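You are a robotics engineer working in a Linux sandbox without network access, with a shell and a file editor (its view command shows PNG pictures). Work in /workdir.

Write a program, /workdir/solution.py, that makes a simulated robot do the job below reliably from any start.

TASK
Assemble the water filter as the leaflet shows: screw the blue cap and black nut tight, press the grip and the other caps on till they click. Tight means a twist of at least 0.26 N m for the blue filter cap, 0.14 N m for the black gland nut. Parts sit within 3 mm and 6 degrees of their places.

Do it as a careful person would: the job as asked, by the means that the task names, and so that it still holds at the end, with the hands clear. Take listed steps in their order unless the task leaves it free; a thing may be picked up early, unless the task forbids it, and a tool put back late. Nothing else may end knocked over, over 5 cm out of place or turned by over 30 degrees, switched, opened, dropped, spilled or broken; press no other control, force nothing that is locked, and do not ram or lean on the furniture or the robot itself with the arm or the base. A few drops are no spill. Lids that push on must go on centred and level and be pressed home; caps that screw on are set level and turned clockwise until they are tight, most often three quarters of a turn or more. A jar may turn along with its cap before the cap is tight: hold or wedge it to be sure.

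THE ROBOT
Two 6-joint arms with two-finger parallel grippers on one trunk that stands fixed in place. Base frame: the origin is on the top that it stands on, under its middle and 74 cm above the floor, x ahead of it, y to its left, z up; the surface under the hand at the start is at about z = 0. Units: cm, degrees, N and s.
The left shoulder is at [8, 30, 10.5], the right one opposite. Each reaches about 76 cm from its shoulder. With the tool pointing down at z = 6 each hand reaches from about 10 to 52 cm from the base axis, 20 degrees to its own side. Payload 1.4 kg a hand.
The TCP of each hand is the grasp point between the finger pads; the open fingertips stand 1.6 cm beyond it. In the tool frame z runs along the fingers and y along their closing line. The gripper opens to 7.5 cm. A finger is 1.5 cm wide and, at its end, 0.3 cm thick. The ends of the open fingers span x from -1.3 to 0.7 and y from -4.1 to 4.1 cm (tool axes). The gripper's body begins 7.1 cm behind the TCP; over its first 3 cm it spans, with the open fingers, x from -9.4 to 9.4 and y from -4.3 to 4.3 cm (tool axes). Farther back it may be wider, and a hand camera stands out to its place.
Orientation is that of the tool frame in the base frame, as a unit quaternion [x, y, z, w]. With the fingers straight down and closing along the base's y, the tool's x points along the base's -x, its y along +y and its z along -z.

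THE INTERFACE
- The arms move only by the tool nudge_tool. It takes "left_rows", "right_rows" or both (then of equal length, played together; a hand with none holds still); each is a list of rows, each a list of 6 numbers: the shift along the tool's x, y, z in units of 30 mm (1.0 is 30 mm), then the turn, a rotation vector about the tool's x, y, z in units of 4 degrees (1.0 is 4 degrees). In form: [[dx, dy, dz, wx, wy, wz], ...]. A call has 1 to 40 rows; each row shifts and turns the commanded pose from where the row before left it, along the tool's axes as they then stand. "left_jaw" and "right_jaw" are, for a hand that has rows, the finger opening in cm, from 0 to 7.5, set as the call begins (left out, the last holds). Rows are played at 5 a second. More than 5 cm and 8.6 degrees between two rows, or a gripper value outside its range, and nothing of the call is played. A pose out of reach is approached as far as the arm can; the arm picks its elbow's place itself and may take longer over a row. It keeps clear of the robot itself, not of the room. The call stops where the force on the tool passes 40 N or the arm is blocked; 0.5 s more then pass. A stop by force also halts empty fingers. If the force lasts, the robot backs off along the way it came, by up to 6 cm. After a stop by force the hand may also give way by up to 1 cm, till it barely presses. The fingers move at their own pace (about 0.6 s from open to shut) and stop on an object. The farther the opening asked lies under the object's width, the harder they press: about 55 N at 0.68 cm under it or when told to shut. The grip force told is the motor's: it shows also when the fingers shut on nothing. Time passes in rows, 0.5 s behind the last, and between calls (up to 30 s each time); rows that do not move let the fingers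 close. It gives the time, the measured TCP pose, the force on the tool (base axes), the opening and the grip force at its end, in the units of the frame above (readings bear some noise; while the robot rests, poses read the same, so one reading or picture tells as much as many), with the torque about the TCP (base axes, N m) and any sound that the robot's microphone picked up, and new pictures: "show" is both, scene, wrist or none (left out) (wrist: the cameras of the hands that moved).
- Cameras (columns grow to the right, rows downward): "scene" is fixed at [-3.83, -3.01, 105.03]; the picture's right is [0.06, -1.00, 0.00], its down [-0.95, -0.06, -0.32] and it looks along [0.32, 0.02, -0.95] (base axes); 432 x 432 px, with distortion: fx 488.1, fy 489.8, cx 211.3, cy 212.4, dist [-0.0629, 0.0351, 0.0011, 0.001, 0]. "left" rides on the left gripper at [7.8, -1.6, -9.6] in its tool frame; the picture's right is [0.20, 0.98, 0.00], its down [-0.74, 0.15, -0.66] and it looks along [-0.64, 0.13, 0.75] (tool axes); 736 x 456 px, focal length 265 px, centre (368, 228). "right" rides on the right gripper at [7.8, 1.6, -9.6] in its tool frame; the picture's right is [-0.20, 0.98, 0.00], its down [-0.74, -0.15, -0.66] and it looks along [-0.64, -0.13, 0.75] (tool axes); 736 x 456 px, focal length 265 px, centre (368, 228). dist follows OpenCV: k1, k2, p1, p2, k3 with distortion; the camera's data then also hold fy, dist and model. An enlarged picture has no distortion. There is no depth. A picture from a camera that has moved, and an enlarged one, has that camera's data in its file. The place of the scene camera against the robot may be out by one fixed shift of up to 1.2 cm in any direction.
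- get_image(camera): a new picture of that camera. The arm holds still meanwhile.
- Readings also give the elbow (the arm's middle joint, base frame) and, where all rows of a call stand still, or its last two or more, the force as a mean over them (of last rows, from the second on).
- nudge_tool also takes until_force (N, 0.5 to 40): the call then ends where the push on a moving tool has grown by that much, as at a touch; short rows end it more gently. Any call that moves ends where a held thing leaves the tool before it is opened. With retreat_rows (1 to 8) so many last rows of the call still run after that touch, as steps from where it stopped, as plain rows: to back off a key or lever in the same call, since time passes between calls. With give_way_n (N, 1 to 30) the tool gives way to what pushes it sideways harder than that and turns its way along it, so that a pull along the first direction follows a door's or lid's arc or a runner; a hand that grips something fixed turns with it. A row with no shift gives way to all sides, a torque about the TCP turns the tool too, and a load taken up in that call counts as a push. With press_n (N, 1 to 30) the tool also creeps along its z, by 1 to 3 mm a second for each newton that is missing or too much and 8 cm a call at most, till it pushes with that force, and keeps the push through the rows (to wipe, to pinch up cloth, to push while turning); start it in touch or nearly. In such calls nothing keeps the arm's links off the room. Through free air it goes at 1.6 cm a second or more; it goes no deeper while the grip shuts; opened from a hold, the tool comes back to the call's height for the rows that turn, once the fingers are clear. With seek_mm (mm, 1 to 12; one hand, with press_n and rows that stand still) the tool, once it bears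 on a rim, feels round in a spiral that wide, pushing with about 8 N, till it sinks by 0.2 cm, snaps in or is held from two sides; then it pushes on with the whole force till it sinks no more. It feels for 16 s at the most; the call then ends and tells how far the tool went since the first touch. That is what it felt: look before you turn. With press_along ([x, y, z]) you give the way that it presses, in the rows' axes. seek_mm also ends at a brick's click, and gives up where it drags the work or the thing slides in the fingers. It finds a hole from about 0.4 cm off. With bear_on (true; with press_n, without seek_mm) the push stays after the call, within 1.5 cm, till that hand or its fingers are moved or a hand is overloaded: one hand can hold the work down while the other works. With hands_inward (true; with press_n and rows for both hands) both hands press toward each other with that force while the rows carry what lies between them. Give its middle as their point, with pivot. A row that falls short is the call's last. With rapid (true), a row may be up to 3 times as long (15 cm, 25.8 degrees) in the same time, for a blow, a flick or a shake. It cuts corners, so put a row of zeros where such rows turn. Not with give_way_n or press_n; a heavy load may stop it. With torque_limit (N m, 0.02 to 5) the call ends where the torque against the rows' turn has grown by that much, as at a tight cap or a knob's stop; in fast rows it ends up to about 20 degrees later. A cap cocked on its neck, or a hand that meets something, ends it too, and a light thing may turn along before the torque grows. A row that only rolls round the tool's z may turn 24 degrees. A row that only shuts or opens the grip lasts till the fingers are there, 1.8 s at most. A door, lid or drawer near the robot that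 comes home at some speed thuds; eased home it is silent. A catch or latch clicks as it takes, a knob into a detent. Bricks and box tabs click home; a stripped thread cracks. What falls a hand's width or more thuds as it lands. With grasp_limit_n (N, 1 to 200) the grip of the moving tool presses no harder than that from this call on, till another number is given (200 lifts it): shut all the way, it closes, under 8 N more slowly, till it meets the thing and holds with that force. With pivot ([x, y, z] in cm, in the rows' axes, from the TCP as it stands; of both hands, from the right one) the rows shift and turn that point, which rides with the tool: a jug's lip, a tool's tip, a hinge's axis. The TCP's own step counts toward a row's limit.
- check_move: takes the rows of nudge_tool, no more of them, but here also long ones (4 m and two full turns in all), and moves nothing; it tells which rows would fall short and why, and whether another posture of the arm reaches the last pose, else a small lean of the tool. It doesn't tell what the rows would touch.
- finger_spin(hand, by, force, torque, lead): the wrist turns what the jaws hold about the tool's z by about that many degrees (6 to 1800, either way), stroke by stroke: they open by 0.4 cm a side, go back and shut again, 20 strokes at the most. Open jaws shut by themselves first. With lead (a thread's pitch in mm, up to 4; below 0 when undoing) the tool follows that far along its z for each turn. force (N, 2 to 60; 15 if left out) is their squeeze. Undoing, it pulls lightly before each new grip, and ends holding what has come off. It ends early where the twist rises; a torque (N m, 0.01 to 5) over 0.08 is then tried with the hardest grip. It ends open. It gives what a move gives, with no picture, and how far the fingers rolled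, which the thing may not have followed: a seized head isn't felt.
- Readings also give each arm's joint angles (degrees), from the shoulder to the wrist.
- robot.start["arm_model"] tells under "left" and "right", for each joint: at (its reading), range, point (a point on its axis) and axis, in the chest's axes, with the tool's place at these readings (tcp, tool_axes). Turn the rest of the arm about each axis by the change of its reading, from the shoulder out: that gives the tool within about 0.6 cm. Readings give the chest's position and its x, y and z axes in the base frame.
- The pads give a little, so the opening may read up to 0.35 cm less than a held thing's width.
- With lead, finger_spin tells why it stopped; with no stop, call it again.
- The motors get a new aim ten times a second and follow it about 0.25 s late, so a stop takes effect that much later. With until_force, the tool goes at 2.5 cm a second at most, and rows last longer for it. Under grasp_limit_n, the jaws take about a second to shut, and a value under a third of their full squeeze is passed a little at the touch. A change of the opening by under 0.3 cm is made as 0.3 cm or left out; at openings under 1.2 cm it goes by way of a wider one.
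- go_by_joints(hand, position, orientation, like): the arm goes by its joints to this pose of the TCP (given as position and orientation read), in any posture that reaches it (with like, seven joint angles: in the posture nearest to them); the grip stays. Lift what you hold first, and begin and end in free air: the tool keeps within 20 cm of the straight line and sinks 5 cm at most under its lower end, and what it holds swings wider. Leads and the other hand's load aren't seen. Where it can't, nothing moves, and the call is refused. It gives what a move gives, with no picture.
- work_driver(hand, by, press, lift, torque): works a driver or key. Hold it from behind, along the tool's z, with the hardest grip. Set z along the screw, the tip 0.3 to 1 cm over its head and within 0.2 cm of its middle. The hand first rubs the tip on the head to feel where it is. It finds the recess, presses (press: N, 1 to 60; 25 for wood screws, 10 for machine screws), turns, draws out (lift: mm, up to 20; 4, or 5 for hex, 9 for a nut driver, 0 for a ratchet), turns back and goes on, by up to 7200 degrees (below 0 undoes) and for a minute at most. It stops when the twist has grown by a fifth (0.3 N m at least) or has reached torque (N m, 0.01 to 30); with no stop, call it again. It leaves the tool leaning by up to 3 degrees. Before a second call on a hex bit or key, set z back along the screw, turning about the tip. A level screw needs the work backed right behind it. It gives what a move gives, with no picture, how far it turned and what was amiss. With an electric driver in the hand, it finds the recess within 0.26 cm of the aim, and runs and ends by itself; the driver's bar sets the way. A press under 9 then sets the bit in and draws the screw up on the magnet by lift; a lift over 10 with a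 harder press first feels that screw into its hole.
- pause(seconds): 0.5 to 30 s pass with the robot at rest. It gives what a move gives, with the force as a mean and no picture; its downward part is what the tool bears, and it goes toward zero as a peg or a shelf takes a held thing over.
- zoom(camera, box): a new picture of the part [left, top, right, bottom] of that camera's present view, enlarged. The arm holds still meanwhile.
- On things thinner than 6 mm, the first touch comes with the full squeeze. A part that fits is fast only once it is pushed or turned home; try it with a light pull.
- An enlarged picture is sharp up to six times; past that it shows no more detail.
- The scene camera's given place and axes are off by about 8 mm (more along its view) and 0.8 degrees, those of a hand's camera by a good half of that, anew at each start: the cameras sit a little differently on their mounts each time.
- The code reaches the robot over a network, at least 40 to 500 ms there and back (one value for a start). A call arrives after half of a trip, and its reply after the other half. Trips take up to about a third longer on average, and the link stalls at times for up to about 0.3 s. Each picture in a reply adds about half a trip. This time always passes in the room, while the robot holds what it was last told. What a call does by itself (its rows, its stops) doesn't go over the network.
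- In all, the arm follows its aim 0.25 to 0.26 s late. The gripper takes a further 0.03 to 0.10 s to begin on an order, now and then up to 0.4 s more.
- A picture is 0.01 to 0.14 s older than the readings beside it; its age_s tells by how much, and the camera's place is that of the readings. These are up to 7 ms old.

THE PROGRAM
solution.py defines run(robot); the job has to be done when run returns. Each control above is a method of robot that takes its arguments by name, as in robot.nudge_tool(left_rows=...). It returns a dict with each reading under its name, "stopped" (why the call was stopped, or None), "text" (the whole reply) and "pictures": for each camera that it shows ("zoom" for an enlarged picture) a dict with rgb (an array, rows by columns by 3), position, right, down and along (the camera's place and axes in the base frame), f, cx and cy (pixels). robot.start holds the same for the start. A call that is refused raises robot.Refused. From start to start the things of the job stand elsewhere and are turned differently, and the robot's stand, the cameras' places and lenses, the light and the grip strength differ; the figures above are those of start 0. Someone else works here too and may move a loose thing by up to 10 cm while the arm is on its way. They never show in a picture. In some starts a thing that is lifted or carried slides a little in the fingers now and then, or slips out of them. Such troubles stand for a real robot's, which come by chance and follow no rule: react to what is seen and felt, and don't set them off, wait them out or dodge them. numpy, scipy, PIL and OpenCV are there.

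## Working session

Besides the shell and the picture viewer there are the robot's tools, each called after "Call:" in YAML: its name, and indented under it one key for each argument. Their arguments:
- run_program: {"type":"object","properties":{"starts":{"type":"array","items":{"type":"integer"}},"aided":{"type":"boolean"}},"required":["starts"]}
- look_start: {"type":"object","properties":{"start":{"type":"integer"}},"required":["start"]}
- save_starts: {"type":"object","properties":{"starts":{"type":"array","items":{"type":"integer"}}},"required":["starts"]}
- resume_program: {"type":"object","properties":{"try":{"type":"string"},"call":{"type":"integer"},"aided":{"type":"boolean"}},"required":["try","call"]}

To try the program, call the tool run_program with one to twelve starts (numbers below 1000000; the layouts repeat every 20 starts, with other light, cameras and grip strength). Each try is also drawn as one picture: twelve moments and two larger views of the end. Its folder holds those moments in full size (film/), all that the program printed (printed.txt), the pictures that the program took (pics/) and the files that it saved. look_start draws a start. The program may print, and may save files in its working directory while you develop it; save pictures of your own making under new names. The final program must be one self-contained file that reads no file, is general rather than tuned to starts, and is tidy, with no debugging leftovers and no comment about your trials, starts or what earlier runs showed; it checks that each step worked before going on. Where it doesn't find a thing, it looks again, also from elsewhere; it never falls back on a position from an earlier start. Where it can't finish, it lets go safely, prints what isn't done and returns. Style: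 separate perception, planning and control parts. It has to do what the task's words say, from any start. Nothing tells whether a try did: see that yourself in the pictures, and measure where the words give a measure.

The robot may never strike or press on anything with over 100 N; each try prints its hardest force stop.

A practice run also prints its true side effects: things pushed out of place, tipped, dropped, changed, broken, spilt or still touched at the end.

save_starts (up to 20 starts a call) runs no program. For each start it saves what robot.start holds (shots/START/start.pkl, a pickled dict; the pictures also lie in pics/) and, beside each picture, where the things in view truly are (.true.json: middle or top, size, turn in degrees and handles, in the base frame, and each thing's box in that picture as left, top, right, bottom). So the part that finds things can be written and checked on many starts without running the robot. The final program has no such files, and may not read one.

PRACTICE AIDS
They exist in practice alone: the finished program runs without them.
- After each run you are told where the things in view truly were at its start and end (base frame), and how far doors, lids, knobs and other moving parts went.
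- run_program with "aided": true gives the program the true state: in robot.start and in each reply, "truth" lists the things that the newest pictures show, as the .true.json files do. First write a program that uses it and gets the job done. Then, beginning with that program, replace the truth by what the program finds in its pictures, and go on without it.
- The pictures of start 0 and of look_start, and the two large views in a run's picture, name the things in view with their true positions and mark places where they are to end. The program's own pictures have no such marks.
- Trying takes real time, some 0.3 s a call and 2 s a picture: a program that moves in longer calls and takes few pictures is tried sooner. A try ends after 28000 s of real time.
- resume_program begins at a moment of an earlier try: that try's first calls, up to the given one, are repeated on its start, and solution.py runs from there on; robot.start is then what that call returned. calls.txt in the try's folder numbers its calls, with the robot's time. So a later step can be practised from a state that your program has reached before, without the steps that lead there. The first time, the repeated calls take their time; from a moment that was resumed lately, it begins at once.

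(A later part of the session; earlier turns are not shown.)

```bash
cd /workdir; cat src/a_geom.py src/b_shapes.py
```

```text
import math

import cv2
import numpy as np
from scipy.sparse.csgraph import dijkstra
from scipy.spatial import ConvexHull
from scipy.spatial.transform import Rotation

# =====================================================================================================================
# GEOMETRY (cm and radians; a pose is a 4 x 4 matrix)
# =====================================================================================================================

X, Y, UP = np.eye(3)
DEG = math.pi / 180


def unit(v):
    v = np.asarray(v, float)
    return v / np.maximum(np.linalg.norm(v, axis=-1, keepdims=True), 1e-12)


def norm(v):
    return float(np.linalg.norm(v))


def angle(a, b):
    return math.acos(float(np.clip(unit(a) @ unit(b), -1, 1)))


def rot(v):
    return cv2.Rodrigues(np.asarray(v, float))[0]


def rotvec(R):
    return Rotation.from_matrix(R).as_rotvec()


def swing(a, b):
    """The shortest turn that takes direction a to direction b, as a rotation vector."""
    axis = np.cross(a, b)
    if norm(axis) < 1e-9:
        axis = np.cross(a, X if abs(unit(a)[0]) < 0.9 else Y)
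    return unit(axis) * angle(a, b)


def pose(p=(0, 0, 0), R=None):
    T = np.eye(4)
    T[:3, 3] = p
    if R is not None:
        T[:3, :3] = R
    return T


def axis_pose(p, axis):
    return pose(p, rot(swing(UP, axis)))


def inv(T):
    return pose(-T[:3, :3].T @ T[:3, 3], T[:3, :3].T)


def apply(T, points):
    return np.asarray(points, float) @ T[:3, :3].T + T[:3, 3]


def shifted(T, by):
    return pose(T[:3, 3] + by, T[:3, :3])


def twisted(T, twist, about):
    """T shifted by twist[:3] and turned by twist[3:] about a point."""
    R = rot(twist[3:])
    return pose(R @ (T[:3, 3] - about) + about + twist[:3], R @ T[:3, :3])


def twist_between(A, B, about=None):
    """The twist that takes pose A to pose B."""
    about = A[:3, 3] if about is None else about
    return np.r_[apply(B @ inv(A), about) - about, rotvec(B[:3, :3] @ A[:3, :3].T)]


def spread(shift, turn):
    """A covariance of a twist, from standard deviations in cm and degrees."""
    return np.diag(np.r_[np.broadcast_to(shift, 3), np.broadcast_to(turn, 3) * DEG] ** 2)


def frame_change(R):
    return np.kron(np.eye(2), R)


def lever(offset):
    """Turns a twist about a point into the same twist about the point that lies `offset` farther."""
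    M = np.eye(6)
    M[:3, 3:] = np.cross(np.eye(3), offset).T
    return M


OTHER, GREEN, WOOD, GREY, DARK, BLUE, RED, ORANGE, YELLOW, CREAM = range(10)


class Lathe:
    """A solid of revolution about an upright axis, given by its profile [(radius, height), ...]."""

    def __init__(self, colour, profile, at=(0, 0)):
        self.profile = np.array(profile, float)
        self.colours = np.broadcast_to(colour, len(profile) - 1)
        self.at = np.r_[at, 0.0]
        self.radius = self.profile[:, 0].max()
        self.low, self.high = self.profile[:, 1].min(), self.profile[:, 1].max()
        self.centre = self.at + UP * (self.low + self.high) / 2
        self.bound = math.hypot(self.radius, (self.high - self.low) / 2)

    def hit(self, eye, rays):
        """How far each ray goes till it meets the solid, and the colour there."""
        ex, ey, ez = eye - self.at
        dx, dy, dz = rays.T
        (r0, z0), (r1, z1) = self.profile[:-1].T[:, :, None], self.profile[1:].T[:, :, None]
        flat = np.abs(z1 - z0) < 1e-6
        slope = (r1 - r0) / np.where(flat, 1, z1 - z0)
        ra, rb = r0 + slope * (ez - z0), slope * dz
        a, b, c = dx * dx + dy * dy - rb * rb, ex * dx + ey * dy - ra * rb, ex * ex + ey * ey - ra * ra
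        with np.errstate(divide="ignore", invalid="ignore"):
            root = np.sqrt(b * b - a * c)
            both = np.stack([(-b - root) / a, (-b + root) / a])
            side = np.where((both > 0) & ((ez + both * dz - z0) * (ez + both * dz - z1) <= 0), both, np.inf).min(0)
            s = (z0 - ez) / dz
            r = np.hypot(ex + s * dx, ey + s * dy)
            far = np.where(flat, np.where((s > 0) & ((r - r0) * (r - r1) <= 0), s, np.inf), side)
        return far.min(0), self.colours[far.argmin(0)]

    def edges(self, eye, step):
        """Points and tangents of the circles and side lines, and whether each shows only as an outline."""
        out = []
        e = eye - self.at
        bearing, reach = math.atan2(e[1], e[0]), math.hypot(e[0], e[1])
        along = unit(np.diff(self.profile, axis=0))
        for k, (r, z) in enumerate(self.profile):
            if r > 0 and not (k and k == len(along) and np.allclose(self.profile[0], (r, z))):
                n = int(np.clip(2 * math.pi * r / step, 12, 90))
                a = (np.arange(n) + 0.5) * 2 * math.pi / n + bearing
                smooth = 0 < k < len(along) and along[k - 1] @ along[k] > 0.8 and self.colours[k - 1] == self.colours[k]
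                out.append((np.c_[r * np.cos(a), r * np.sin(a), np.full(n, z)], np.c_[-np.sin(a), np.cos(a), 0 * a],
                            np.full(n, smooth)))
        for (r0, z0), (r1, z1) in zip(self.profile[:-1], self.profile[1:]):
            apex = r0 + (r1 - r0) * (e[2] - z0) / (z1 - z0) if z1 > z0 + 1e-6 else math.inf
            if abs(apex) < reach:
                n = int(np.clip(math.hypot(r1 - r0, z1 - z0) / step, 1, 40))
                s = (np.arange(n)[:, None] + 0.5) / n
                for sign in (1, -1):
                    a = bearing + sign * math.acos(apex / reach)
                    p0, p1 = (np.array([r * math.cos(a), r * math.sin(a), z]) for r, z in ((r0, z0), (r1, z1)))
                    out.append((p0 + s * (p1 - p0), np.tile(unit(p1 - p0), (n, 1)), np.zeros(n, bool)))
        points, tangents, smooth = (np.concatenate(c) for c in zip(*out))
        return points + self.at, tangents, smooth

    def gap(self, points):
        """Distance to the cylinder that holds the solid (below 0 inside)."""
        q = points - self.centre
        d = np.stack([np.hypot(q[..., 0], q[..., 1]) - self.radius, np.abs(q[..., 2]) - (self.high - self.low) / 2])
        return np.linalg.norm(np.maximum(d, 0), axis=0) + np.minimum(d.max(0), 0)


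class Hull:
    """A convex solid, given by its corners."""

    def __init__(self, colour, corners, top=None):
        self.corners = np.array(corners, float)
        self.centre = self.corners.mean(0)
        self.bound = np.linalg.norm(self.corners - self.centre, axis=1).max()
        hull = ConvexHull(self.corners)
        self.planes = np.unique(hull.equations.round(6), axis=0)
        self.colours = np.where(self.planes[:, 2] > 0.99, colour if top is None else top, colour)
        self.lines = []
        for i, (face, neighbours) in enumerate(zip(hull.simplices, hull.neighbors)):
            for k, j in enumerate(neighbours):
                bend = hull.equations[i, :3] @ hull.equations[j, :3]
                if j > i and bend < 0.9999:
                    self.lines.append((*self.corners[np.delete(face, k)], bend > 0.8))

    def hit(self, eye, rays):
        height = (self.planes[:, :3] @ eye + self.planes[:, 3])[:, None]
        rate = self.planes[:, :3] @ rays.T
        with np.errstate(divide="ignore", invalid="ignore"):
            s = -height / rate
        enter, leave = np.where(rate < 0, s, -np.inf), np.where(rate >= 0, s, np.inf).min(0)
        far = enter.max(0)
        return np.where((far < leave) & (far > 0), far, np.inf), self.colours[enter.argmax(0)]

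    def edges(self, eye, step):
        out = []
        for p0, p1, smooth in self.lines:
            n = int(np.clip(norm(p1 - p0) / (1.5 * step), 1, 70))
            out.append((p0 + (np.arange(n)[:, None] + 0.5) / n * (p1 - p0), np.tile(unit(p1 - p0), (n, 1)),
                        np.full(n, smooth)))
        return tuple(np.concatenate(c) for c in zip(*out))

    def gap(self, points):
        return (points @ self.planes[:, :3].T + self.planes[:, 3]).max(-1)


def box(colour, xs, ys, zs, top=None):
    return Hull(colour, [(x, y, z) for x in xs for y in ys for z in zs], top)


def tube(colour, inner, outer, low, high, at=(0, 0)):
    return Lathe(colour, [(outer, low), (outer, high), (inner, high), (inner, low)], at)


class Thing:
    """Solids that move together."""

    def __init__(self, solids, T=None):
        self.solids = solids
        self.T = np.eye(4) if T is None else T

    def at(self, T):
        return Thing(self.solids, T)

    def gap(self, points):
        local = apply(inv(self.T), points)
        return np.min([solid.gap(local) for solid in self.solids], axis=0)


def cast(things, eye, rays):
    """For each ray: how far it goes, the colour that it meets, and the index of the thing."""
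    far, colour, which = np.full(len(rays), np.inf), np.zeros(len(rays), int), np.full(len(rays), -1)
    for k, thing in enumerate(things):
        e, d = apply(inv(thing.T), eye), rays @ thing.T[:3, :3]
        for solid in thing.solids:
            to = solid.centre - e
            near = np.flatnonzero(to @ to - np.maximum(d @ to, 0) ** 2 < solid.bound ** 2 + 1e-6)
            if len(near):
                s, c = solid.hit(e, d[near])
                first = s < far[near]
                far[near[first]], colour[near[first]], which[near[first]] = s[first], c[first], k
    return far, colour, which
from src.a_geom import *  # DEV
# =====================================================================================================================
# SHAPES: the fixtures, the parts and the hand. The work frame has its origin on the table under the pump body's middle.
# =====================================================================================================================

BOARD_TOP = 1.5
BIG, PUMP, INLET = (0, -5.6), (0, 1.8), (0, 7.0)


def nest_side(corners):
    return Hull(WOOD, [(x, y, z) for x, y in corners for z in (BOARD_TOP, 2.93)])


TABLE = Thing([box(WOOD, (-60, 45), (-90, 75), (-3, 0))])
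BOARD = Thing([box(WOOD, (-7.5, 13.5), (-44, 44), (0, BOARD_TOP), GREEN)]
              + [nest_side([(s * x, t * y) for x, y in ((4.07, 10.07), (2.8, 9.0)) for t in (1, -1)]) for s in (1, -1)]
              + [nest_side([(t * x, s * y) for x, y in ((4.07, 10.07), (2.8, 9.0)) for t in (1, -1)]) for s in (1, -1)]
              + [tube(GREY, 2.05, 2.6, BOARD_TOP, 2.63, (9, -17)), tube(GREY, 0.96, 1.49, BOARD_TOP, 3.5, (9, -26)),
                 tube(GREY, 1.12, 1.56, BOARD_TOP, 3.07, (9, 17))])
BODY = Thing([box(GREY, (-2.76, 2.76), (-8.76, 8.76), (BOARD_TOP, 3.2)), box(GREY, (-0.4, 0.4), (-3.1, 0.3), (3.2, 8.05)),
              tube(GREY, 2.03, 2.55, 3.2, 11, BIG), tube(GREY, 1.03, 1.6, 3.2, 11, PUMP),
              tube(GREY, 1.05, 1.6, 3.2, 6.1, INLET)])


def hand_solids(side, gap):
    return [Hull(DARK, [(x, s * (gap / 2 + y), z) for x, y, z in [(.9, 0, 1.9), (-.3, 0, 1.9), (.9, .5, 1.9), (-.3, .5, 1.9), (0, 0, -7), (-8, 0, -7), (0, 3.5, -7), (-8, 3.5, -7)]]) for s in (1, -1)] + [box(DARK, (-9.4, .8), (-5, 5), (-12, -6.3))]


def hand_balls(side, gap):
    """Balls (x, y, z, radius) in the tool frame that cover the hand and its camera."""
    balls = [(x, s * (gap / 2 + y), z, r) for s in (1, -1)
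             for x, y, z, r in ((0.2, 0.2, 1.1, 0.6), (-0.4, 0.3, 0, 0.9), (-1.3, 0.6, -1.6, 1.4), (-2.6, 1, -3.6, 2.1), (-4, 1.4, -5.8, 2.8))]
    balls += [(x, y, -9, 3) for x in (-7, -2) for y in (-3, 3)] + [(-4.4, 0, -13, 4), (-4.4, 0, -17, 4)]
    balls += [(8, -1.6 if side == "left" else 1.6, -10.5, 2.6), (4, 0, -12, 1.5)]
    return np.array(balls, float)
```

```bash
cd /workdir; cat src/c_vision.py src/d_arm.py
```

```text
from src.a_geom import *  # DEV
# =====================================================================================================================
# PERCEPTION: pictures, and fitting shapes to their edges
# =====================================================================================================================

TURNS = 8


def colour_labels(rgb, gains):
    """Names the colour of each pixel, after the camera's cast is taken out."""
    smooth = cv2.GaussianBlur(rgb.astype(np.float32), (0, 0), 0.8) * np.float32(gains) / 255
    hue, sat, val = cv2.split(cv2.cvtColor(smooth, cv2.COLOR_RGB2HSV))
    hue = np.where(hue > 300, hue - 360, hue)
    labels = np.full(hue.shape, GREY, np.uint8)
    lit = val > 0.07
    for colour, low, high, least in ((GREEN, 85, 190, 0.09), (WOOD, 20, 65, 0.2), (BLUE, 200, 245, 0.42),
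                                     (RED, -20, 12, 0.4), (ORANGE, 12, 32, 0.68), (YELLOW, 42, 66, 0.58)):
        labels[lit & (hue >= low) & (hue < high) & (sat > least)] = colour
    return labels


class View:
    """A picture with the pose T of its camera (x to the right, y down, z ahead)."""

    def __init__(self, picture, T, gains=(1, 1, 1)):
        self.rgb = np.asarray(picture["rgb"])
        self.f, self.centre = picture["f"], np.array([picture["cx"], picture["cy"]]) - 0.5
        self.size = np.array(self.rgb.shape[1::-1])
        self.T = T
        self.labels = colour_labels(self.rgb, gains)
        self.tone = cv2.GaussianBlur(np.sqrt(self.rgb.astype(np.float32) + 12), (0, 0), 0.8)
        self._edge_distance = None

    @property
    def eye(self):
        return self.T[:3, 3]

    def project(self, points):
        q = apply(inv(self.T), points)
        return q[..., :2] / np.maximum(q[..., 2:], 1e-3) * self.f + self.centre

    def rays(self, pixels):
        q = (np.asarray(pixels, float) - self.centre) / self.f
        return unit(np.concatenate([q, np.ones_like(q[..., :1])], -1)) @ self.T[:3, :3].T

    def on_level(self, pixels, z):
        rays = self.rays(pixels)
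        return self.eye + rays * ((z - self.eye[2]) / np.minimum(rays[..., 2:], -1e-3))

    def inside(self, pixels, margin=3):
        return np.all((pixels >= margin) & (pixels <= self.size - 1 - margin), axis=-1)

    def flow(self, points):
        """How each point's pixel moves with the point (n x 2 x 3)."""
        q = apply(inv(self.T), points)
        J = np.zeros((len(q), 2, 3))
        J[:, 0, 0] = J[:, 1, 1] = 1
        J[:, :, 2] = -q[:, :2] / q[:, 2:]
        return J @ self.T[:3, :3].T * (self.f / q[:, 2])[:, None, None]

    def lookup(self, image, pixels, layer=None):
        u = np.clip((pixels[..., 0] + 0.5).astype(int), 0, self.size[0] - 1)
        v = np.clip((pixels[..., 1] + 0.5).astype(int), 0, self.size[1] - 1)
        return image[v, u] if layer is None else image[layer, v, u]

    def edge_distance(self):
        """For each of TURNS directions, the distance of each pixel from an edge that faces that way."""
        if self._edge_distance is None:
            tone = cv2.GaussianBlur(self.tone, (0, 0), 0.7)
            gx, gy = cv2.Sobel(tone, cv2.CV_32F, 1, 0) / 8, cv2.Sobel(tone, cv2.CV_32F, 0, 1) / 8
            edges = cv2.Canny((gx * 1000).astype(np.int16), (gy * 1000).astype(np.int16), 70, 140, L2gradient=True) > 0
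            facing = np.arctan2(2 * (gx * gy).sum(2), (gx * gx - gy * gy).sum(2)) * TURNS / (2 * math.pi)
            self._edge_distance = np.stack([
                np.minimum(cv2.distanceTransform(
                    np.uint8(~(edges & (np.abs((facing - k + TURNS / 2) % TURNS - TURNS / 2) < 0.95))), cv2.DIST_L2, 3),
                    60) * 4 for k in range(TURNS)]).astype(np.uint8)
        return self._edge_distance


def alike(seen, meant):
    """Whether a pixel's label is what a surface of the colour `meant` shows."""
    return (seen == meant) | ((meant == DARK) & (seen == GREY)) | ((meant == CREAM) & ((seen == WOOD) | (seen == GREY)))


class Outline:
    """The edges of some things that a view should show, where the other things don't hide them."""

    def __init__(self, view, things, others, about, spacing=5.0):
        points, tangents, smooth = [], [], []
        for thing in things:
            eye = apply(inv(thing.T), view.eye)
            for solid in thing.solids:
                p, t, s = solid.edges(eye, spacing * max(norm(solid.centre - eye), 8) / view.f)
                points.append(apply(thing.T, p)), tangents.append(t @ thing.T[:3, :3].T), smooth.append(s)
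        points, tangents, smooth = (np.concatenate(c) for c in (points, tangents, smooth))
        keep = view.inside(view.project(points)) & ((points - view.eye) @ view.T[:3, 2] > 2)
        points, tangents, smooth = points[keep], tangents[keep], smooth[keep]
        pixels, flow = view.project(points), view.flow(points)
        normals = unit(np.einsum("nij,nj->ni", flow, tangents))[:, ::-1] * (1, -1)
        depth = np.linalg.norm(points - view.eye, axis=1)
        beside = np.array([-3.0, -0.5, 0.5, 3.0])[:, None, None] * normals + pixels
        far, colour, which = (a.reshape(4, -1) for a in cast(things + others, view.eye, view.rays(beside.reshape(-1, 2))))
        slack = 0.08 + 2 * depth / view.f
        nearest, farthest = far[1:3].min(0), far[1:3].max(0)
        keep = (farthest > depth - slack) & ~((which >= len(things)) & (far < depth - 0.5)).any(0)
        keep &= (nearest < depth + 3 * slack) & (~smooth | (farthest > depth + 0.5))
        self.points, self.pixels, self.normals = points[keep], pixels[keep], normals[keep]
        self.colours = colour[1:3, keep]
        self.border = (farthest > depth + 0.3)[keep] | (self.colours[0] != self.colours[1])
        arms = self.points - about
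        self.flow = np.concatenate([flow[keep], np.cross(arms[:, None], flow[keep])], axis=2)
        self.view = view

    def __len__(self):
        return len(self.points)

    def colour_step(self, pixels, normals, colours, reach):
        """+1 where the colours on both sides of an edge are as meant, -1 where they are swapped."""
        before, after = (self.view.lookup(self.view.labels, pixels + s * reach * normals) for s in (-1, 1))
        return (alike(before, colours[0]) * 1.0 - alike(after, colours[0]) + alike(after, colours[1])
                - alike(before, colours[1])) / np.maximum((colours != OTHER).sum(0), 1)

    def score(self, twists, width, most=260):
        """How well the picture bears out the outline, for each of many twists."""
        pick = np.linspace(0, len(self) - 1, min(most, len(self))).astype(int)
        normals = self.normals[pick]
        pixels = self.pixels[pick] + (twists @ self.flow[pick].reshape(-1, 6).T).reshape(len(twists), -1, 2)
        layer = np.round(np.arctan2(normals[:, 1], normals[:, 0]) * TURNS / math.pi).astype(int) % TURNS
        near = np.exp(-0.5 * (np.arange(256) / 4 / width) ** 2)[self.view.lookup(self.view.edge_distance(), pixels, layer)]
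        step = self.colour_step(pixels, normals, self.colours[:, pick], 1 + 1.5 * width)
        return ((near * np.where(self.border[pick], 1, 0.6) + step) * self.view.inside(pixels, 0)).sum(1) * len(self) / len(pick)

    def measure(self, width):
        """For each point: how far along its normal the picture's edge lies, and how clear that edge is."""
        reach = math.ceil(2.5 * width + 1.5)
        offsets = np.arange(-reach, reach + 0.1, 0.5)
        lines = self.pixels[:, None] + offsets[:, None] * self.normals[:, None]
        across = self.normals[:, None, ::-1] * (1, -1)
        tone = sum(cv2.remap(self.view.tone, (lines + s * across).astype(np.float32), None, cv2.INTER_LINEAR,
                             borderMode=cv2.BORDER_REPLICATE) for s in (-1.2, 0, 1.2)) / 3
        slope = np.linalg.norm(tone[:, 2:] - tone[:, :-2], axis=2)
        left, mid, right = slope[:, :-2], slope[:, 1:-1], slope[:, 2:]
        places = offsets[2:-2] + 0.25 * (right - left) / np.maximum(2 * mid - left - right, 1e-6)
        clear = np.where((mid > left) & (mid >= right), np.clip((mid - 0.08) / (mid + 0.35), 0, 1), 0)
        step = self.colour_step(lines[:, 2:-2], self.normals[:, None], self.colours[:, :, None], 2.0)
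        clear = clear * (1 + 0.7 * step)
        best = np.argmax(clear * np.exp(-0.5 * (offsets[2:-2] / (1.3 * width)) ** 2), axis=1)
        rows = np.arange(len(self))
        clear = clear[rows, best]
        return np.where(clear > 0, places[rows, best], 0), clear


class Fit:
    """Moves things, all as one, till their edges lie on those of one or more views."""

    def __init__(self, things, scenes, about, prior):
        self.things, self.scenes = things, scenes
        self.about, self.prior = np.asarray(about, float), prior
        self.twist = np.zeros(6)
        self.cov = prior
        self.support, self.count, self.score = 0.0, 0, -math.inf

    @property
    def motion(self):
        return twisted(np.eye(4), self.twist, self.about)

    @property
    def T(self):
        return self.motion @ self.things[0].T

    def outlines(self, spacing=5.0):
        moved = [thing.at(self.motion @ thing.T) for thing in self.things]
        found = (Outline(view, moved, others, self.about + self.twist[:3], spacing) for view, others in self.scenes)
        return [outline for outline in found if len(outline)]

    def advance(self, step):
        self.twist = np.r_[self.twist[:3] + step[:3], rotvec(rot(step[3:]) @ rot(self.twist[3:]))]

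    def search(self, seed=0, samples=700):
        """Looks for the best match anywhere within the prior, from coarse to fine."""
        rng = np.random.default_rng(seed)
        cov, stiffness = self.prior * 1.3, np.linalg.inv(self.prior)
        for _ in range(7):
            outlines = self.outlines(7.0)
            if not outlines:
                break
            flow = np.concatenate([np.einsum("ni,nij->nj", o.normals, o.flow) for o in outlines])
            width = max(1.2, 0.4 * math.sqrt(np.median(np.einsum("ni,ij,nj->n", flow, cov, flow))))
            steps = rng.standard_normal((samples, 6)) @ np.linalg.cholesky(cov + 1e-12 * np.eye(6)).T
            steps[0] = 0
            total = steps + self.twist
            scores = sum(o.score(steps, width) for o in outlines) / len(flow)
            order = np.argsort(0.006 * np.einsum("ni,ij,nj->n", total, stiffness, total) - scores)
            elite = steps[order[:samples // 25]]
            middle = np.average(elite, axis=0, weights=1 / np.arange(1, len(elite) + 1))
            cov = 0.15 * cov + (elite - middle).T @ (elite - middle) / len(elite)
            self.advance(middle)
            if width <= 1.2:
                break
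        return self

    def refine(self, widths=(2.5, 1.8, 1.2, 1.0)):
        """Pulls the outline onto the nearest edges."""
        stiffness = np.linalg.inv(self.prior)
        for width in widths:
            outlines = self.outlines()
            if not outlines:
                self.support, self.count = 0.0, 0
                break
            J = np.concatenate([np.einsum("ni,nij->nj", o.normals, o.flow) for o in outlines])
            miss, clear = (np.concatenate(c) for c in zip(*(o.measure(width) for o in outlines)))
            step = np.zeros(6)
            for scale in (1.0, 0.7, 0.5, 0.5):
                weight = clear / (1 + ((miss - J @ step) / (scale * width + 0.2)) ** 2) ** 2 / max(1.0, len(J) / 60)
                H = J.T @ (J * weight[:, None]) * 4 + stiffness
                step = np.linalg.solve(H, J.T @ (weight * miss) * 4 - stiffness @ self.twist)
            self.advance(step)
            border = np.concatenate([o.border for o in outlines])
            held = (np.abs(miss - J @ step) < 1.2) & (clear > 0.15)
            self.cov, self.count = np.linalg.inv(H), int(held.sum())
            self.support = float(np.average(held, weights=np.where(border, 1, 0.4)))
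            self.score = sum(o.score(step[None], 1.2)[0] for o in outlines) / len(J)
        return self
from src.c_vision import *  # DEV
from src.b_shapes import *  # DEV
# =====================================================================================================================
# KINEMATICS, and what the pictures teach about the arm's errors
# =====================================================================================================================

JOINTS = [0, 1, 3, 4, 5, 6]


def read_pose(reply, side):
    return pose(reply[side + "_position"], Rotation.from_quat(reply[side + "_orientation"]).as_matrix())


def camera_pose(picture):
    axes = np.c_[picture["right"], picture["down"], picture["along"]]
    return pose(picture["position"], Rotation.from_matrix(axes).as_matrix())


class Chain:
    """The arm as its motors read it, in the base frame. Every method takes many postures at once."""

    def __init__(self, start, side):
        model = start["arm_model"][side]
        chest = pose(start["chest position"], np.array(start["chest axes"]).T)
        self.home, self.limits = (np.radians(np.array(model[key])[JOINTS]) for key in ("at", "range"))
        self.points = apply(chest, np.array(model["point"])[JOINTS])
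        self.axes = unit(np.array(model["axis"])[JOINTS] @ chest[:3, :3].T)
        self.tool = chest @ pose(model["tcp"], Rotation.from_matrix(np.array(model["tool_axes"]).T).as_matrix())
        self.cross = np.cross(np.eye(3), self.axes[:, None])

    def forward(self, q):
        """The tool's pose, and each joint's axis and a point on it."""
        R, p = np.tile(np.eye(3), (len(q), 1, 1)), np.zeros((len(q), 3))
        axes, points = np.empty((2, len(q), 6, 3))
        for k, K in enumerate(self.cross):
            axes[:, k], points[:, k] = R @ self.axes[k], R @ self.points[k] + p
            turn = (q[:, k] - self.home[k])[:, None, None]
            R = R @ (np.eye(3) + np.sin(turn) * K + (1 - np.cos(turn)) * K @ K)
            p = points[:, k] - R @ self.points[k]
        T = np.tile(np.eye(4), (len(q), 1, 1))
        T[:, :3, :3], T[:, :3, 3] = R, p
        return T @ self.tool, axes, points

    def solve(self, goals, seed=None):
        """Postures that reach the goals, joint limits aside, and which of them were found."""
        if seed is None:
            q = np.tile(np.radians([0, 0, 100, 40, 90, 0]), (len(goals), 1))
            wrist = (goals @ inv(self.tool) @ np.r_[self.points[4], 1])[:, :3] - self.points[0]
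            q[:, 0] = np.arctan2(wrist[:, 1], wrist[:, 0]) * self.axes[0, 2]
        else:
            q = np.array(np.broadcast_to(seed, (len(goals), 6)))
        busy = np.arange(len(goals))
        for _ in range(25):
            T, axes, points = self.forward(q[busy])
            turn = Rotation.from_matrix(goals[busy, :3, :3] @ T[:, :3, :3].swapaxes(1, 2)).as_rotvec()
            miss = np.c_[goals[busy, :3, 3] - T[:, :3, 3], 25 * turn]
            J = np.concatenate([np.cross(axes, T[:, None, :3, 3] - points), 25 * axes], axis=2)
            step = np.linalg.solve(J @ J.swapaxes(1, 2) + 0.5 * np.eye(6), J @ miss[..., None])[..., 0]
            q[busy] += step / np.maximum(np.abs(step).max(1, keepdims=True) / 0.6, 1)
            q[:, [2, 4]] = np.clip(q[:, [2, 4]], 0.1, 3.1)
            busy = busy[np.abs(miss).max(1) > 0.01]
            if not len(busy):
                break
        return (q + math.pi) % (2 * math.pi) - math.pi, ~np.isin(np.arange(len(goals)), busy)

    def leeway(self, q):
        return np.minimum(q - self.limits[:, 0], self.limits[:, 1] - q).min(-1)


class Arm:
    """One arm: its readings, and a Kalman filter over the errors between them and the hand's true pose.

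    The errors are joint offsets, sag of four joints under the arm's weight, a twist of the base, a fixed twist of the
    tool, and a twist of the tool that holds only near the present posture."""

    OFFSET, SAG, BASE, TOOL, LOCAL = slice(0, 6), slice(6, 10), slice(10, 16), slice(16, 22), slice(22, 28)
    LOCAL_SPREAD = np.r_[[0.09] * 3, [0.2 * DEG] * 3]

    def __init__(self, start, side):
        self.side, self.chain = side, Chain(start, side)
        self.work = np.eye(4)
        self.errors = np.zeros(28)
        self.errors[self.SAG] = np.array([0.06, 0.12, 0.22, 0.35]) * DEG
        self.errors[14] = -0.8 * DEG
        self.doubt = np.diag(np.r_[np.array([0.8, 0.7, 1.0, 1.8, 2.0, 3.6, 0.04, 0.06, 0.08, 0.25]) * DEG, [0.7] * 3,
                                   [0.5 * DEG] * 3, [0.25] * 3, [0.4 * DEG] * 3, self.LOCAL_SPREAD] ** 2)
        self.told_mount = inv(read_pose(start, side)) @ camera_pose(start["pictures"][side])
        self.mount_count = 1
        self.mount = self.told_mount
        self.gains = np.ones(3)
        self.held = None
        self.q = self.chain.home
        self.read(start)

    def read(self, reply):
        self.gap, self.force = reply[self.side + "_finger_gap"], np.array(reply[self.side + "_force"])
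        self.grip = reply[self.side + "_finger_force"]
        self.note(read_pose(reply, self.side), np.radians(reply[self.side + "_joint angles"])[JOINTS])
        if self.side in reply["pictures"]:
            self.mount_count += 1
            seen = inv(self.reading) @ camera_pose(reply["pictures"][self.side])
            step = twist_between(self.told_mount, seen) / self.mount_count
            self.told_mount = twisted(self.told_mount, step, self.told_mount[:3, 3])

    def note(self, reading, near):
        q = self.chain.solve(reading[None], near)[0][0]
        keep = np.ones(28)
        keep[self.LOCAL] = math.exp(-norm((q - self.q) * [1, 1, 1, 1, 0.7, 0.5]) / 0.9 - 0.01)
        self.errors *= keep
        self.doubt *= np.outer(keep, keep)
        self.doubt[self.LOCAL, self.LOCAL] += np.diag((1 - keep[self.LOCAL] ** 2) * self.LOCAL_SPREAD ** 2)
        self.reading, self.q = reading, q
        self.T = self.true_poses(q[None])[0]

    def bend(self, q, errors):
        T, axes, points = self.chain.forward(q)
        masses = np.stack([(points[:, 1] + points[:, 2]) / 2, (points[:, 2] + points[:, 3]) / 2,
                           0.4 * T[:, :3, 3] + 0.6 * points[:, 4]], axis=1)
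        weights = np.array([[1.2, 1, 1.2], [0, 1, 1.2], [0, 0, 1.2], [0, 0, 1.2]]) * 0.098
        torque = np.einsum("njmi,nji,jm->nj", np.cross(UP, masses[:, None] - points[:, 1:5, None]), axes[:, 1:5], weights)
        return errors[self.OFFSET] + np.pad(torque * errors[self.SAG], ((0, 0), (1, 1)))

    def ends(self, errors):
        return (self.work @ twisted(np.eye(4), errors[self.BASE], self.chain.points[0]),
                twisted(np.eye(4), errors[self.TOOL] + errors[self.LOCAL], np.zeros(3)))

    def true_poses(self, q, errors=None):
        errors = self.errors if errors is None else errors
        base, tool = self.ends(errors)
        return base @ self.chain.forward(q + self.bend(q, errors))[0] @ tool

    def postures(self, goals, seed=None):
        """The readings at which the hand truly has these poses, and how far each is from a joint limit."""
        base, tool = self.ends(self.errors)
        bent, found = self.chain.solve(inv(base) @ np.asarray(goals) @ inv(tool), seed)
        q = bent - self.bend(bent - self.bend(bent, self.errors), self.errors)
        return q, np.where(found, self.chain.leeway(q), -1.0)

    def sensitivity(self):
        return np.array([twist_between(self.T, self.true_poses(self.q[None], self.errors + 1e-4 * e)[0]) * 1e4
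                         for e in np.eye(28)]).T

    def pose_doubt(self):
        H = self.sensitivity()
        return H @ self.doubt @ H.T

    def learn(self, seen, prior, posterior):
        """Takes in a pose of the hand that was fitted to a picture, starting from the present pose with that prior."""
        information = np.linalg.inv(posterior) - np.linalg.inv(prior) + 1e-6 * np.eye(6)
        noise = np.linalg.inv(information) + spread(0.02, 0.05)
        pull = np.linalg.solve(information, np.linalg.solve(prior, twist_between(self.T, seen)))
        before = self.errors.copy()
        for _ in range(3):
            H = self.sensitivity()
            gain = self.doubt @ H.T @ np.linalg.inv(H @ self.doubt @ H.T + noise)
            self.errors = before + gain @ (twist_between(self.T, seen) + pull + H @ (self.errors - before))
            self.T = self.true_poses(self.q[None])[0]
        self.doubt = self.doubt - gain @ H @ self.doubt
        self.doubt = (self.doubt + self.doubt.T) / 2

    def hand(self):
        return Thing(hand_solids(self.side, self.gap), self.T)

    def balls(self, q, gap=None, load=True):
        """Balls (n x m x 4) that cover the forearm, the hand and what it holds, at each of n postures."""
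        local = hand_balls(self.side, self.gap if gap is None else gap)
        if load and self.held is not None:
            local = np.vstack([local, self.held.balls_in_hand()])
        base, tool = self.ends(self.errors)
        T, _, points = self.chain.forward(q + self.bend(q, self.errors))
        T, points = base @ T @ tool, apply(base, points)
        hand = np.einsum("nij,mj->nmi", T[:, :3, :3], local[:, :3]) + T[:, None, :3, 3]
        links = [points[:, a] + s * (points[:, a + 1] - points[:, a]) for a in (1, 2) for s in (0, 0.2, 0.4, 0.6, 0.8)]
        centres = np.concatenate([np.stack(links + [points[:, 3], points[:, 4]], axis=1), hand], axis=1)
        radii = np.r_[[4.5] * 12, local[:, 3]]
        return np.concatenate([centres, np.broadcast_to(radii[:, None], (len(q), len(radii), 1))], axis=2)
```

```bash
cd /workdir; cat src/e_motion.py src/f_look.py build.py devhook.py dev.py ba.py mont.py tr.py
```

```text
from src.d_arm import *  # DEV
# =====================================================================================================================
# PLANNING: free paths
# =====================================================================================================================

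LIMIT_MARGIN = 1.5 * DEG
UPPER_ARM = 5


class Trouble(Exception):
    """A step did not work."""


def clearance(balls, things, other=None):
    """The least gap between each row of balls and the things, or the balls of the other arm."""
    moving = balls[:, UPPER_ARM:]
    least = np.full(len(balls), 9.0)
    for thing in things:
        local = apply(inv(thing.T), moving[..., :3])
        for solid in thing.solids:
            near = np.linalg.norm(local - solid.centre, axis=-1) - moving[..., 3] < solid.bound + 4
            if near.any():
                np.minimum.at(least, np.nonzero(near)[0], solid.gap(local[near]) - moving[..., 3][near])
    own = balls[:, 16:, None], balls[:, None, :UPPER_ARM]
    pairs = [own] if other is None else [own, (balls[:, :, None], other[None, None])]
    for a, b in pairs:
        least = np.minimum(least, (np.linalg.norm(a[..., :3] - b[..., :3], axis=-1) - a[..., 3] - b[..., 3]).min((1, 2)))
    return least


def between(a, b, step=3 * DEG):
    return np.linspace(a, b, max(2, math.ceil(np.abs((b - a) * [1, 1, 1, 0.7, 0.7, 0.5]).max() / step) + 1))


def line(A, B, step=0.5, turn=2 * DEG):
    """Poses on the straight way from A to B, without A."""
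    twist = twist_between(A, B)
    n = max(1, math.ceil(max(norm(twist[:3]) / step, norm(twist[3:]) / turn)))
    return np.array([twisted(A, twist * (k + 1) / n, A[:3, 3]) for k in range(n)])


def find_path(arm, goal, things, other, margin=1.5):
    """Postures from the present one to the goal that keep clear of everything, or None."""
    def room(q):
        return clearance(arm.balls(q), things, other)

    ends = np.array([arm.q, goal])
    tight = np.minimum(room(ends) - 0.15, margin)

    def free(a, b):
        q = between(a, b)
        need = np.minimum(margin, (tight + 2.5 * np.abs(q[:, None] - ends).max(2)).min(1))
        return bool(np.all(room(q) >= need))

    if free(*ends):
        return between(*ends)
    rng = np.random.default_rng(0)
    raised = np.array([shifted(T, UP * h) @ pose(R=rot(-Y * p * DEG)) for T in arm.true_poses(ends)
                       for h in (2, 4, 7, 11, 16) for p in (0, 12, 25, 40)])
    q, leeway = arm.postures(raised)
    mixed = ends[0] + rng.random((260, 1)) * (ends[1] - ends[0]) + rng.normal(size=(260, 6)) * rng.uniform(0.1, 0.7, (260, 1))
    vias = np.vstack([q[leeway > LIMIT_MARGIN], mixed[arm.chain.leeway(mixed) > LIMIT_MARGIN]])
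    vias = vias[room(vias) > margin]
    nodes = np.vstack([ends, vias])
    cost = np.linalg.norm((nodes[:, None] - nodes) * [1, 1, 1, 0.8, 0.8, 0.6], axis=2) + 0.15
    checked = set()
    for _ in range(400):
        total, before = dijkstra(cost, indices=0, return_predecessors=True)
        if total[1] > 1e5:
            break
        route = [1]
        while route[-1]:
            route.append(before[route[-1]])
        legs = list(zip(route[:0:-1], route[-2::-1]))
        for leg in legs:
            if leg not in checked and not free(nodes[leg[0]], nodes[leg[1]]):
                cost[leg] = cost[leg[::-1]] = 1e6
                break
            checked.add(leg)
        else:
            return np.vstack([between(nodes[a], nodes[b])[k > 0:] for k, (a, b) in enumerate(legs)])
    return None


# =====================================================================================================================
# CONTROL: the robot's calls
# =====================================================================================================================

def rows_along(start, poses, step, turn):
    """Rows of nudge_tool that lead through the poses, no longer than step (cm) and turn (degrees)."""
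    poses = [start, *poses]
    moves = np.array([twist_between(A, B) for A, B in zip(poses, poses[1:])])
    effort = np.maximum(np.linalg.norm(moves[:, :3], axis=1) / step, np.linalg.norm(moves[:, 3:], axis=1) / (turn * DEG))
    marks = np.r_[0, np.cumsum(effort + 1e-9)]
    pace = np.ones(math.ceil(marks[-1]) + (marks[-1] > 2))
    pace[[0, -1]] = 0.5
    rows, now = [], start
    for mark in np.cumsum(pace) / pace.sum() * marks[-1]:
        k = min(np.searchsorted(marks, mark, side="right"), len(moves)) - 1
        T = twisted(poses[k], moves[k] * (mark - marks[k]) / (marks[k + 1] - marks[k]), poses[k][:3, 3])
        local = inv(now) @ T
        rows.append([*map(float, local[:3, 3] / 3), *map(float, rotvec(local[:3, :3]) / (4 * DEG))])
        now = T
    return rows


STILL = [0.0] * 6


class Rig:
    """Sends the robot's calls and keeps both arms' readings up to date."""

    def __init__(self, robot):
        self.robot = robot
        self.arms = {side: Arm(robot.start, side) for side in ("left", "right")}
        self.reply = robot.start

    def other(self, arm):
        return self.arms["left" if arm.side == "right" else "right"]

    def call(self, name, **arguments):
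        try:
            self.reply = getattr(self.robot, name)(**arguments)
        except self.robot.Refused as refusal:
            raise Trouble(f"the robot refused {name}: {refusal}") from refusal
        if "left_position" in self.reply:
            for arm in self.arms.values():
                arm.read(self.reply)
        return self.reply

    def play(self, arm, rows, jaw=None, **options):
        """Plays rows with one hand. Returns why the call was stopped, or None."""
        if jaw is not None:
            options[arm.side + "_jaw"] = float(np.clip(jaw, 0, 7.5))
        for k in range(0, len(rows), 40):
            stopped = self.call("nudge_tool", **{arm.side + "_rows": rows[k:k + 40]}, **options)["stopped"]
            if stopped:
                return stopped
        return None

    def follow(self, arm, postures, step=4.2, turn=7.6, **options):
        return self.play(arm, rows_along(arm.reading, arm.chain.forward(postures)[0], step, turn), **options)

    def straight(self, arm, goal, step=2.0, turn=5.0, **options):
        """Moves the hand straight to a true pose."""
        q, leeway = arm.postures(line(arm.T, goal, 1.0, 4 * DEG), arm.q)
        if leeway.min() < min(-0.3 * DEG, arm.chain.leeway(arm.q) - 0.3 * DEG):
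            raise Trouble(f"the {arm.side} hand can't reach along its way")
        return self.follow(arm, q, step, turn, **options)

    def picture(self, arm, box=None):
        """A view of the hand's camera, whole or enlarged."""
        if box is None:
            picture = self.call("get_image", camera=arm.side)["pictures"][arm.side]
        else:
            picture = self.call("zoom", camera=arm.side, box=[int(round(b)) for b in box])["pictures"]["zoom"]
        arm.note(camera_pose(picture) @ inv(arm.told_mount), arm.q)
        return View(picture, arm.T @ arm.mount, arm.gains)
from src.e_motion import *  # DEV
# =====================================================================================================================
# PLANNING: places to look from
# =====================================================================================================================

FOCAL, PICTURE = 265.0, np.array([736, 456])


def viewpoints(arm, target, distance, elevation, count=1200, seed=0, pixels=((250, 90), (490, 170))):
    """Reachable postures from which the hand's camera has the target in the free part of its picture."""
    rng = np.random.default_rng(seed)
    bearing, rise = rng.uniform(0, 2 * math.pi, count), rng.uniform(*elevation, count) * DEG
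    back = np.c_[np.cos(bearing) * np.cos(rise), np.sin(bearing) * np.cos(rise), np.sin(rise)]
    sight = unit(np.c_[(rng.uniform(*pixels, (count, 2)) - PICTURE / 2) / FOCAL, np.ones(count)])
    tilt = np.cross(sight, -back)
    aim = Rotation.from_rotvec(unit(tilt) * np.arccos(np.clip(-(sight * back).sum(1), -1, 1))[:, None])
    cameras = np.tile(np.eye(4), (count, 1, 1))
    cameras[:, :3, :3] = (Rotation.from_rotvec(back * rng.uniform(0, 2 * math.pi, (count, 1))) * aim).as_matrix()
    cameras[:, :3, 3] = target + back * rng.uniform(*distance, (count, 1))
    q, leeway = arm.postures(cameras @ inv(arm.mount))
    return q[leeway > 3 * DEG], cameras[leeway > 3 * DEG]


def zoom_box(arm, points, pad=1.0, most=5.5):
    """The box of the arm's picture that holds these points with a margin (cm), or None if that is most of it."""
    q = apply(inv(arm.T @ arm.mount), points)
    q[:, 2] = np.maximum(q[:, 2], 2)
    pixels, margin = q[:, :2] / q[:, 2:] * FOCAL + PICTURE / 2, pad * FOCAL / q[:, 2:]
    low, high = np.clip((pixels - margin).min(0), 0, PICTURE), np.clip((pixels + margin).max(0), 0, PICTURE)
    share = max(((high - low) / PICTURE).max(), 1 / most)
    if share > 0.85:
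        return None
    corner = np.clip((low + high - share * PICTURE) / 2, 0, (1 - share) * PICTURE)
    return [*corner, *(corner + share * PICTURE)]
import sys,re
# usage: build.py out main_file [module letters]
def cat(fs): return '\n\n'.join(''.join(l for l in open(f) if not l.rstrip().endswith('# DEV')).strip('\n')+'\n' for f in fs)
if __name__=='__main__':
    import glob
    fs=[f for f in sorted(glob.glob('src/?_*.py')) if len(sys.argv)<3 or f[4] in sys.argv[2]]
    s=cat(fs)+'\n\n'+open('devhook.py').read()+'\n\n'+cat([sys.argv[1]])
    open('solution.py','w').write(s);compile(s,'solution.py','exec')
import pickle as _pk, time as _tm, os as _os
class Logged:
    """dev only: records calls and replies (pictures are kept as jpg-free png by the tool; here in one stream file)"""
    def __init__(s, robot):
        s._r=robot; s.start=robot.start; s.Refused=robot.Refused; s.n=0
        s._f=open('log.stream','wb'); s._put('start',{},robot.start)
    def _put(s,name,kw,r):
        if isinstance(r,dict):
            r=dict(r); r['pictures']={k:{**p,'rgb':cv2.imencode('.png',np.asarray(p['rgb']),[cv2.IMWRITE_PNG_COMPRESSION,1])[1]} for k,p in r.get('pictures',{}).items()}
        _pk.dump((name,kw,r),s._f); s._f.flush()
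    def __getattr__(s,name):
        def f(**kw):
            s.n+=1
            try: r=getattr(s._r,name)(**kw)
            except s.Refused as e:
                s._put(name,kw,str(e)); raise
            s._put(name,kw,r); return r
        return f
import pickle,cv2,numpy as np,time
from mont import mont
from src.a_geom import *
from src.c_vision import *
np.set_printoptions(precision=2,suppress=True,linewidth=200)
def camT(p):
    R=np.c_[p['right'],p['down'],p['along']];return pose(p['position'],Rotation.from_matrix(R).as_matrix())
def toolT(r,s): return pose(r[s+'_position'],Rotation.from_quat(r[s+'_orientation']).as_matrix())
def draw(view,things,others=[],k=1,gamma=1,im=None,col=None,crop=False):
    if im is None:
        im=view.rgb[:,:,::-1]
        im=cv2.resize((255*(im/255.)**gamma).astype(np.uint8),None,fx=k,fy=k,interpolation=cv2.INTER_CUBIC)
    o=Outline(view,things,others,np.zeros(3),4.0)
    if len(o):
        miss,clear=o.measure(1.0)
        for p,m,c in zip(o.pixels,miss,clear):
            q=((p+.5)*k-.5)*16
            cv2.circle(im,(int(q[0]),int(q[1])),14,col or ((0,255,0) if abs(m)<1.2 and c>.15 else (255,0,255)),-1,cv2.LINE_AA,4)
        if crop:
            lo=np.maximum(o.pixels.min(0)-12,0)*k;hi=(o.pixels.max(0)+12)*k
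            im=im[int(lo[1]):int(hi[1]),int(lo[0]):int(hi[0])]
    return im
PAL=np.array([(0,0,0),(60,140,60),(90,160,200),(128,128,128),(30,30,30),(255,60,0),(0,0,255),(0,128,255),(0,255,255),(200,230,230)],np.uint8)
from src.e_motion import *
def load(run,decode=True):
    out=[];f=open(f'/workdir/runs/{run}/log.stream','rb')
    while True:
        try: n,kw,r=pickle.load(f)
        except Exception: return out
        if isinstance(r,dict) and decode:
            for p in r['pictures'].values(): p['rgb']=cv2.imdecode(p['rgb'],1)
        out.append((n,kw,r))
from dev import *
from scipy.spatial import cKDTree
def allpts(view,things):
    out=[]
    for th in things:
        eye=apply(inv(th.T),view.eye)
        for so in th.solids:
            out.append(apply(th.T,so.edges(eye,5.0*max(norm(so.centre-eye),8)/view.f)[0]))
    return out
def adjust(make,P,free,items,iters=5,widths=(2.5,2,1.5,1.2,1,1,1,1),sd=.3,verbose=True):
    """items: list of dict(views=[(view,others)],T=pose of model,prior=cov). make(P)->solids"""
    P=dict(P);P0=dict(P);n=len(free)
    for it in range(iters):
        w=widths[min(it,len(widths)-1)]
        base=make(P);var=[make({**P,k:P[k]+2e-3}) for k in free]
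        H=np.eye(n)/sd**2;g=np.array([P0[k]-P[k] for k in free])/sd**2;back=[];res=[]
        for I in items:
            T=I['T'];A=[];B=[];M=[];W=[]
            for v,others in I['views']:
                o=Outline(v,[Thing(base,T)],others,T[:3,3])
                if not len(o): continue
                miss,clear=o.measure(w)
                p0=allpts(v,[Thing(base,T)]);idx=cKDTree(np.concatenate(p0)).query(o.points)[1]
                J=np.einsum('ni,nij->nj',o.normals,o.flow);D=[]
                for s in var:
                    p1=allpts(v,[Thing(s,T)])
                    d=np.concatenate([(b-a)/2e-3 if a.shape==b.shape else 0*a for a,b in zip(p0,p1)])[idx]
                    d[np.abs(d).max(1)>6]=0
                    D.append((J[:,:3]*d).sum(1))
                A.append(J);B.append(np.array(D).T);M.append(miss);W.append(clear/(1+(miss/(.7*w+.2))**2)**2)
            if not A: back.append(None);continue
            A,B,M,W=map(np.concatenate,(A,B,M,W))
            Haa=A.T@(A*W[:,None])+np.linalg.inv(I['prior']);Hab=A.T@(B*W[:,None]);ga=A.T@(W*M)
            S=np.linalg.solve(Haa,np.c_[Hab,ga])
            H+=B.T@(B*W[:,None])-Hab.T@S[:,:-1];g+=B.T@(W*M)-Hab.T@S[:,-1];back.append(S);res.append(np.abs(M[W>.05]))
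        d=np.linalg.solve(H,g)
        for k,x in zip(free,d): P[k]+=x
        for I,S in zip(items,back):
            if S is not None: I['T']=twisted(I['T'],S[:,-1]-S[:,:-1]@d,I['T'][:3,3])
        if verbose: print(it,'median miss',round(np.median(np.concatenate(res)),3),'max step',round(np.abs(d).max(),3))
    s=np.sqrt(np.diag(np.linalg.inv(H)))
    print(' '.join(f'{k}={P[k]:.3f}'+('?' if e>.02 else '') for k,e in zip(free,s)))
    return P
import cv2,numpy as np,sys
def mont(ims,cols,out=None,scale=1):
    ims=[cv2.imread(i) if isinstance(i,str) else i for i in ims]
    if scale!=1: ims=[cv2.resize(i,None,fx=scale,fy=scale,interpolation=cv2.INTER_CUBIC if scale>1 else cv2.INTER_AREA) for i in ims]
    h=max(i.shape[0] for i in ims);w=max(i.shape[1] for i in ims)
    rows=(len(ims)+cols-1)//cols
    M=np.zeros((rows*h,cols*w,3),np.uint8)
    for k,i in enumerate(ims):
        if i.ndim==2: i=np.dstack([i]*3)
        M[k//cols*h:k//cols*h+i.shape[0],k%cols*w:k%cols*w+i.shape[1]]=i
    if out: cv2.imwrite(out,M)
    return M
if __name__=='__main__':
    mont(sys.argv[4:],int(sys.argv[2]),sys.argv[1],float(sys.argv[3]))
import json
def truth(s):
    T={}
    for c in ('scene','left','right'):
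        for t in json.load(open(f'shots/{s}/pics/000_{c}.true.json'))['things']: T.setdefault(t['name'],t)
    return T
```

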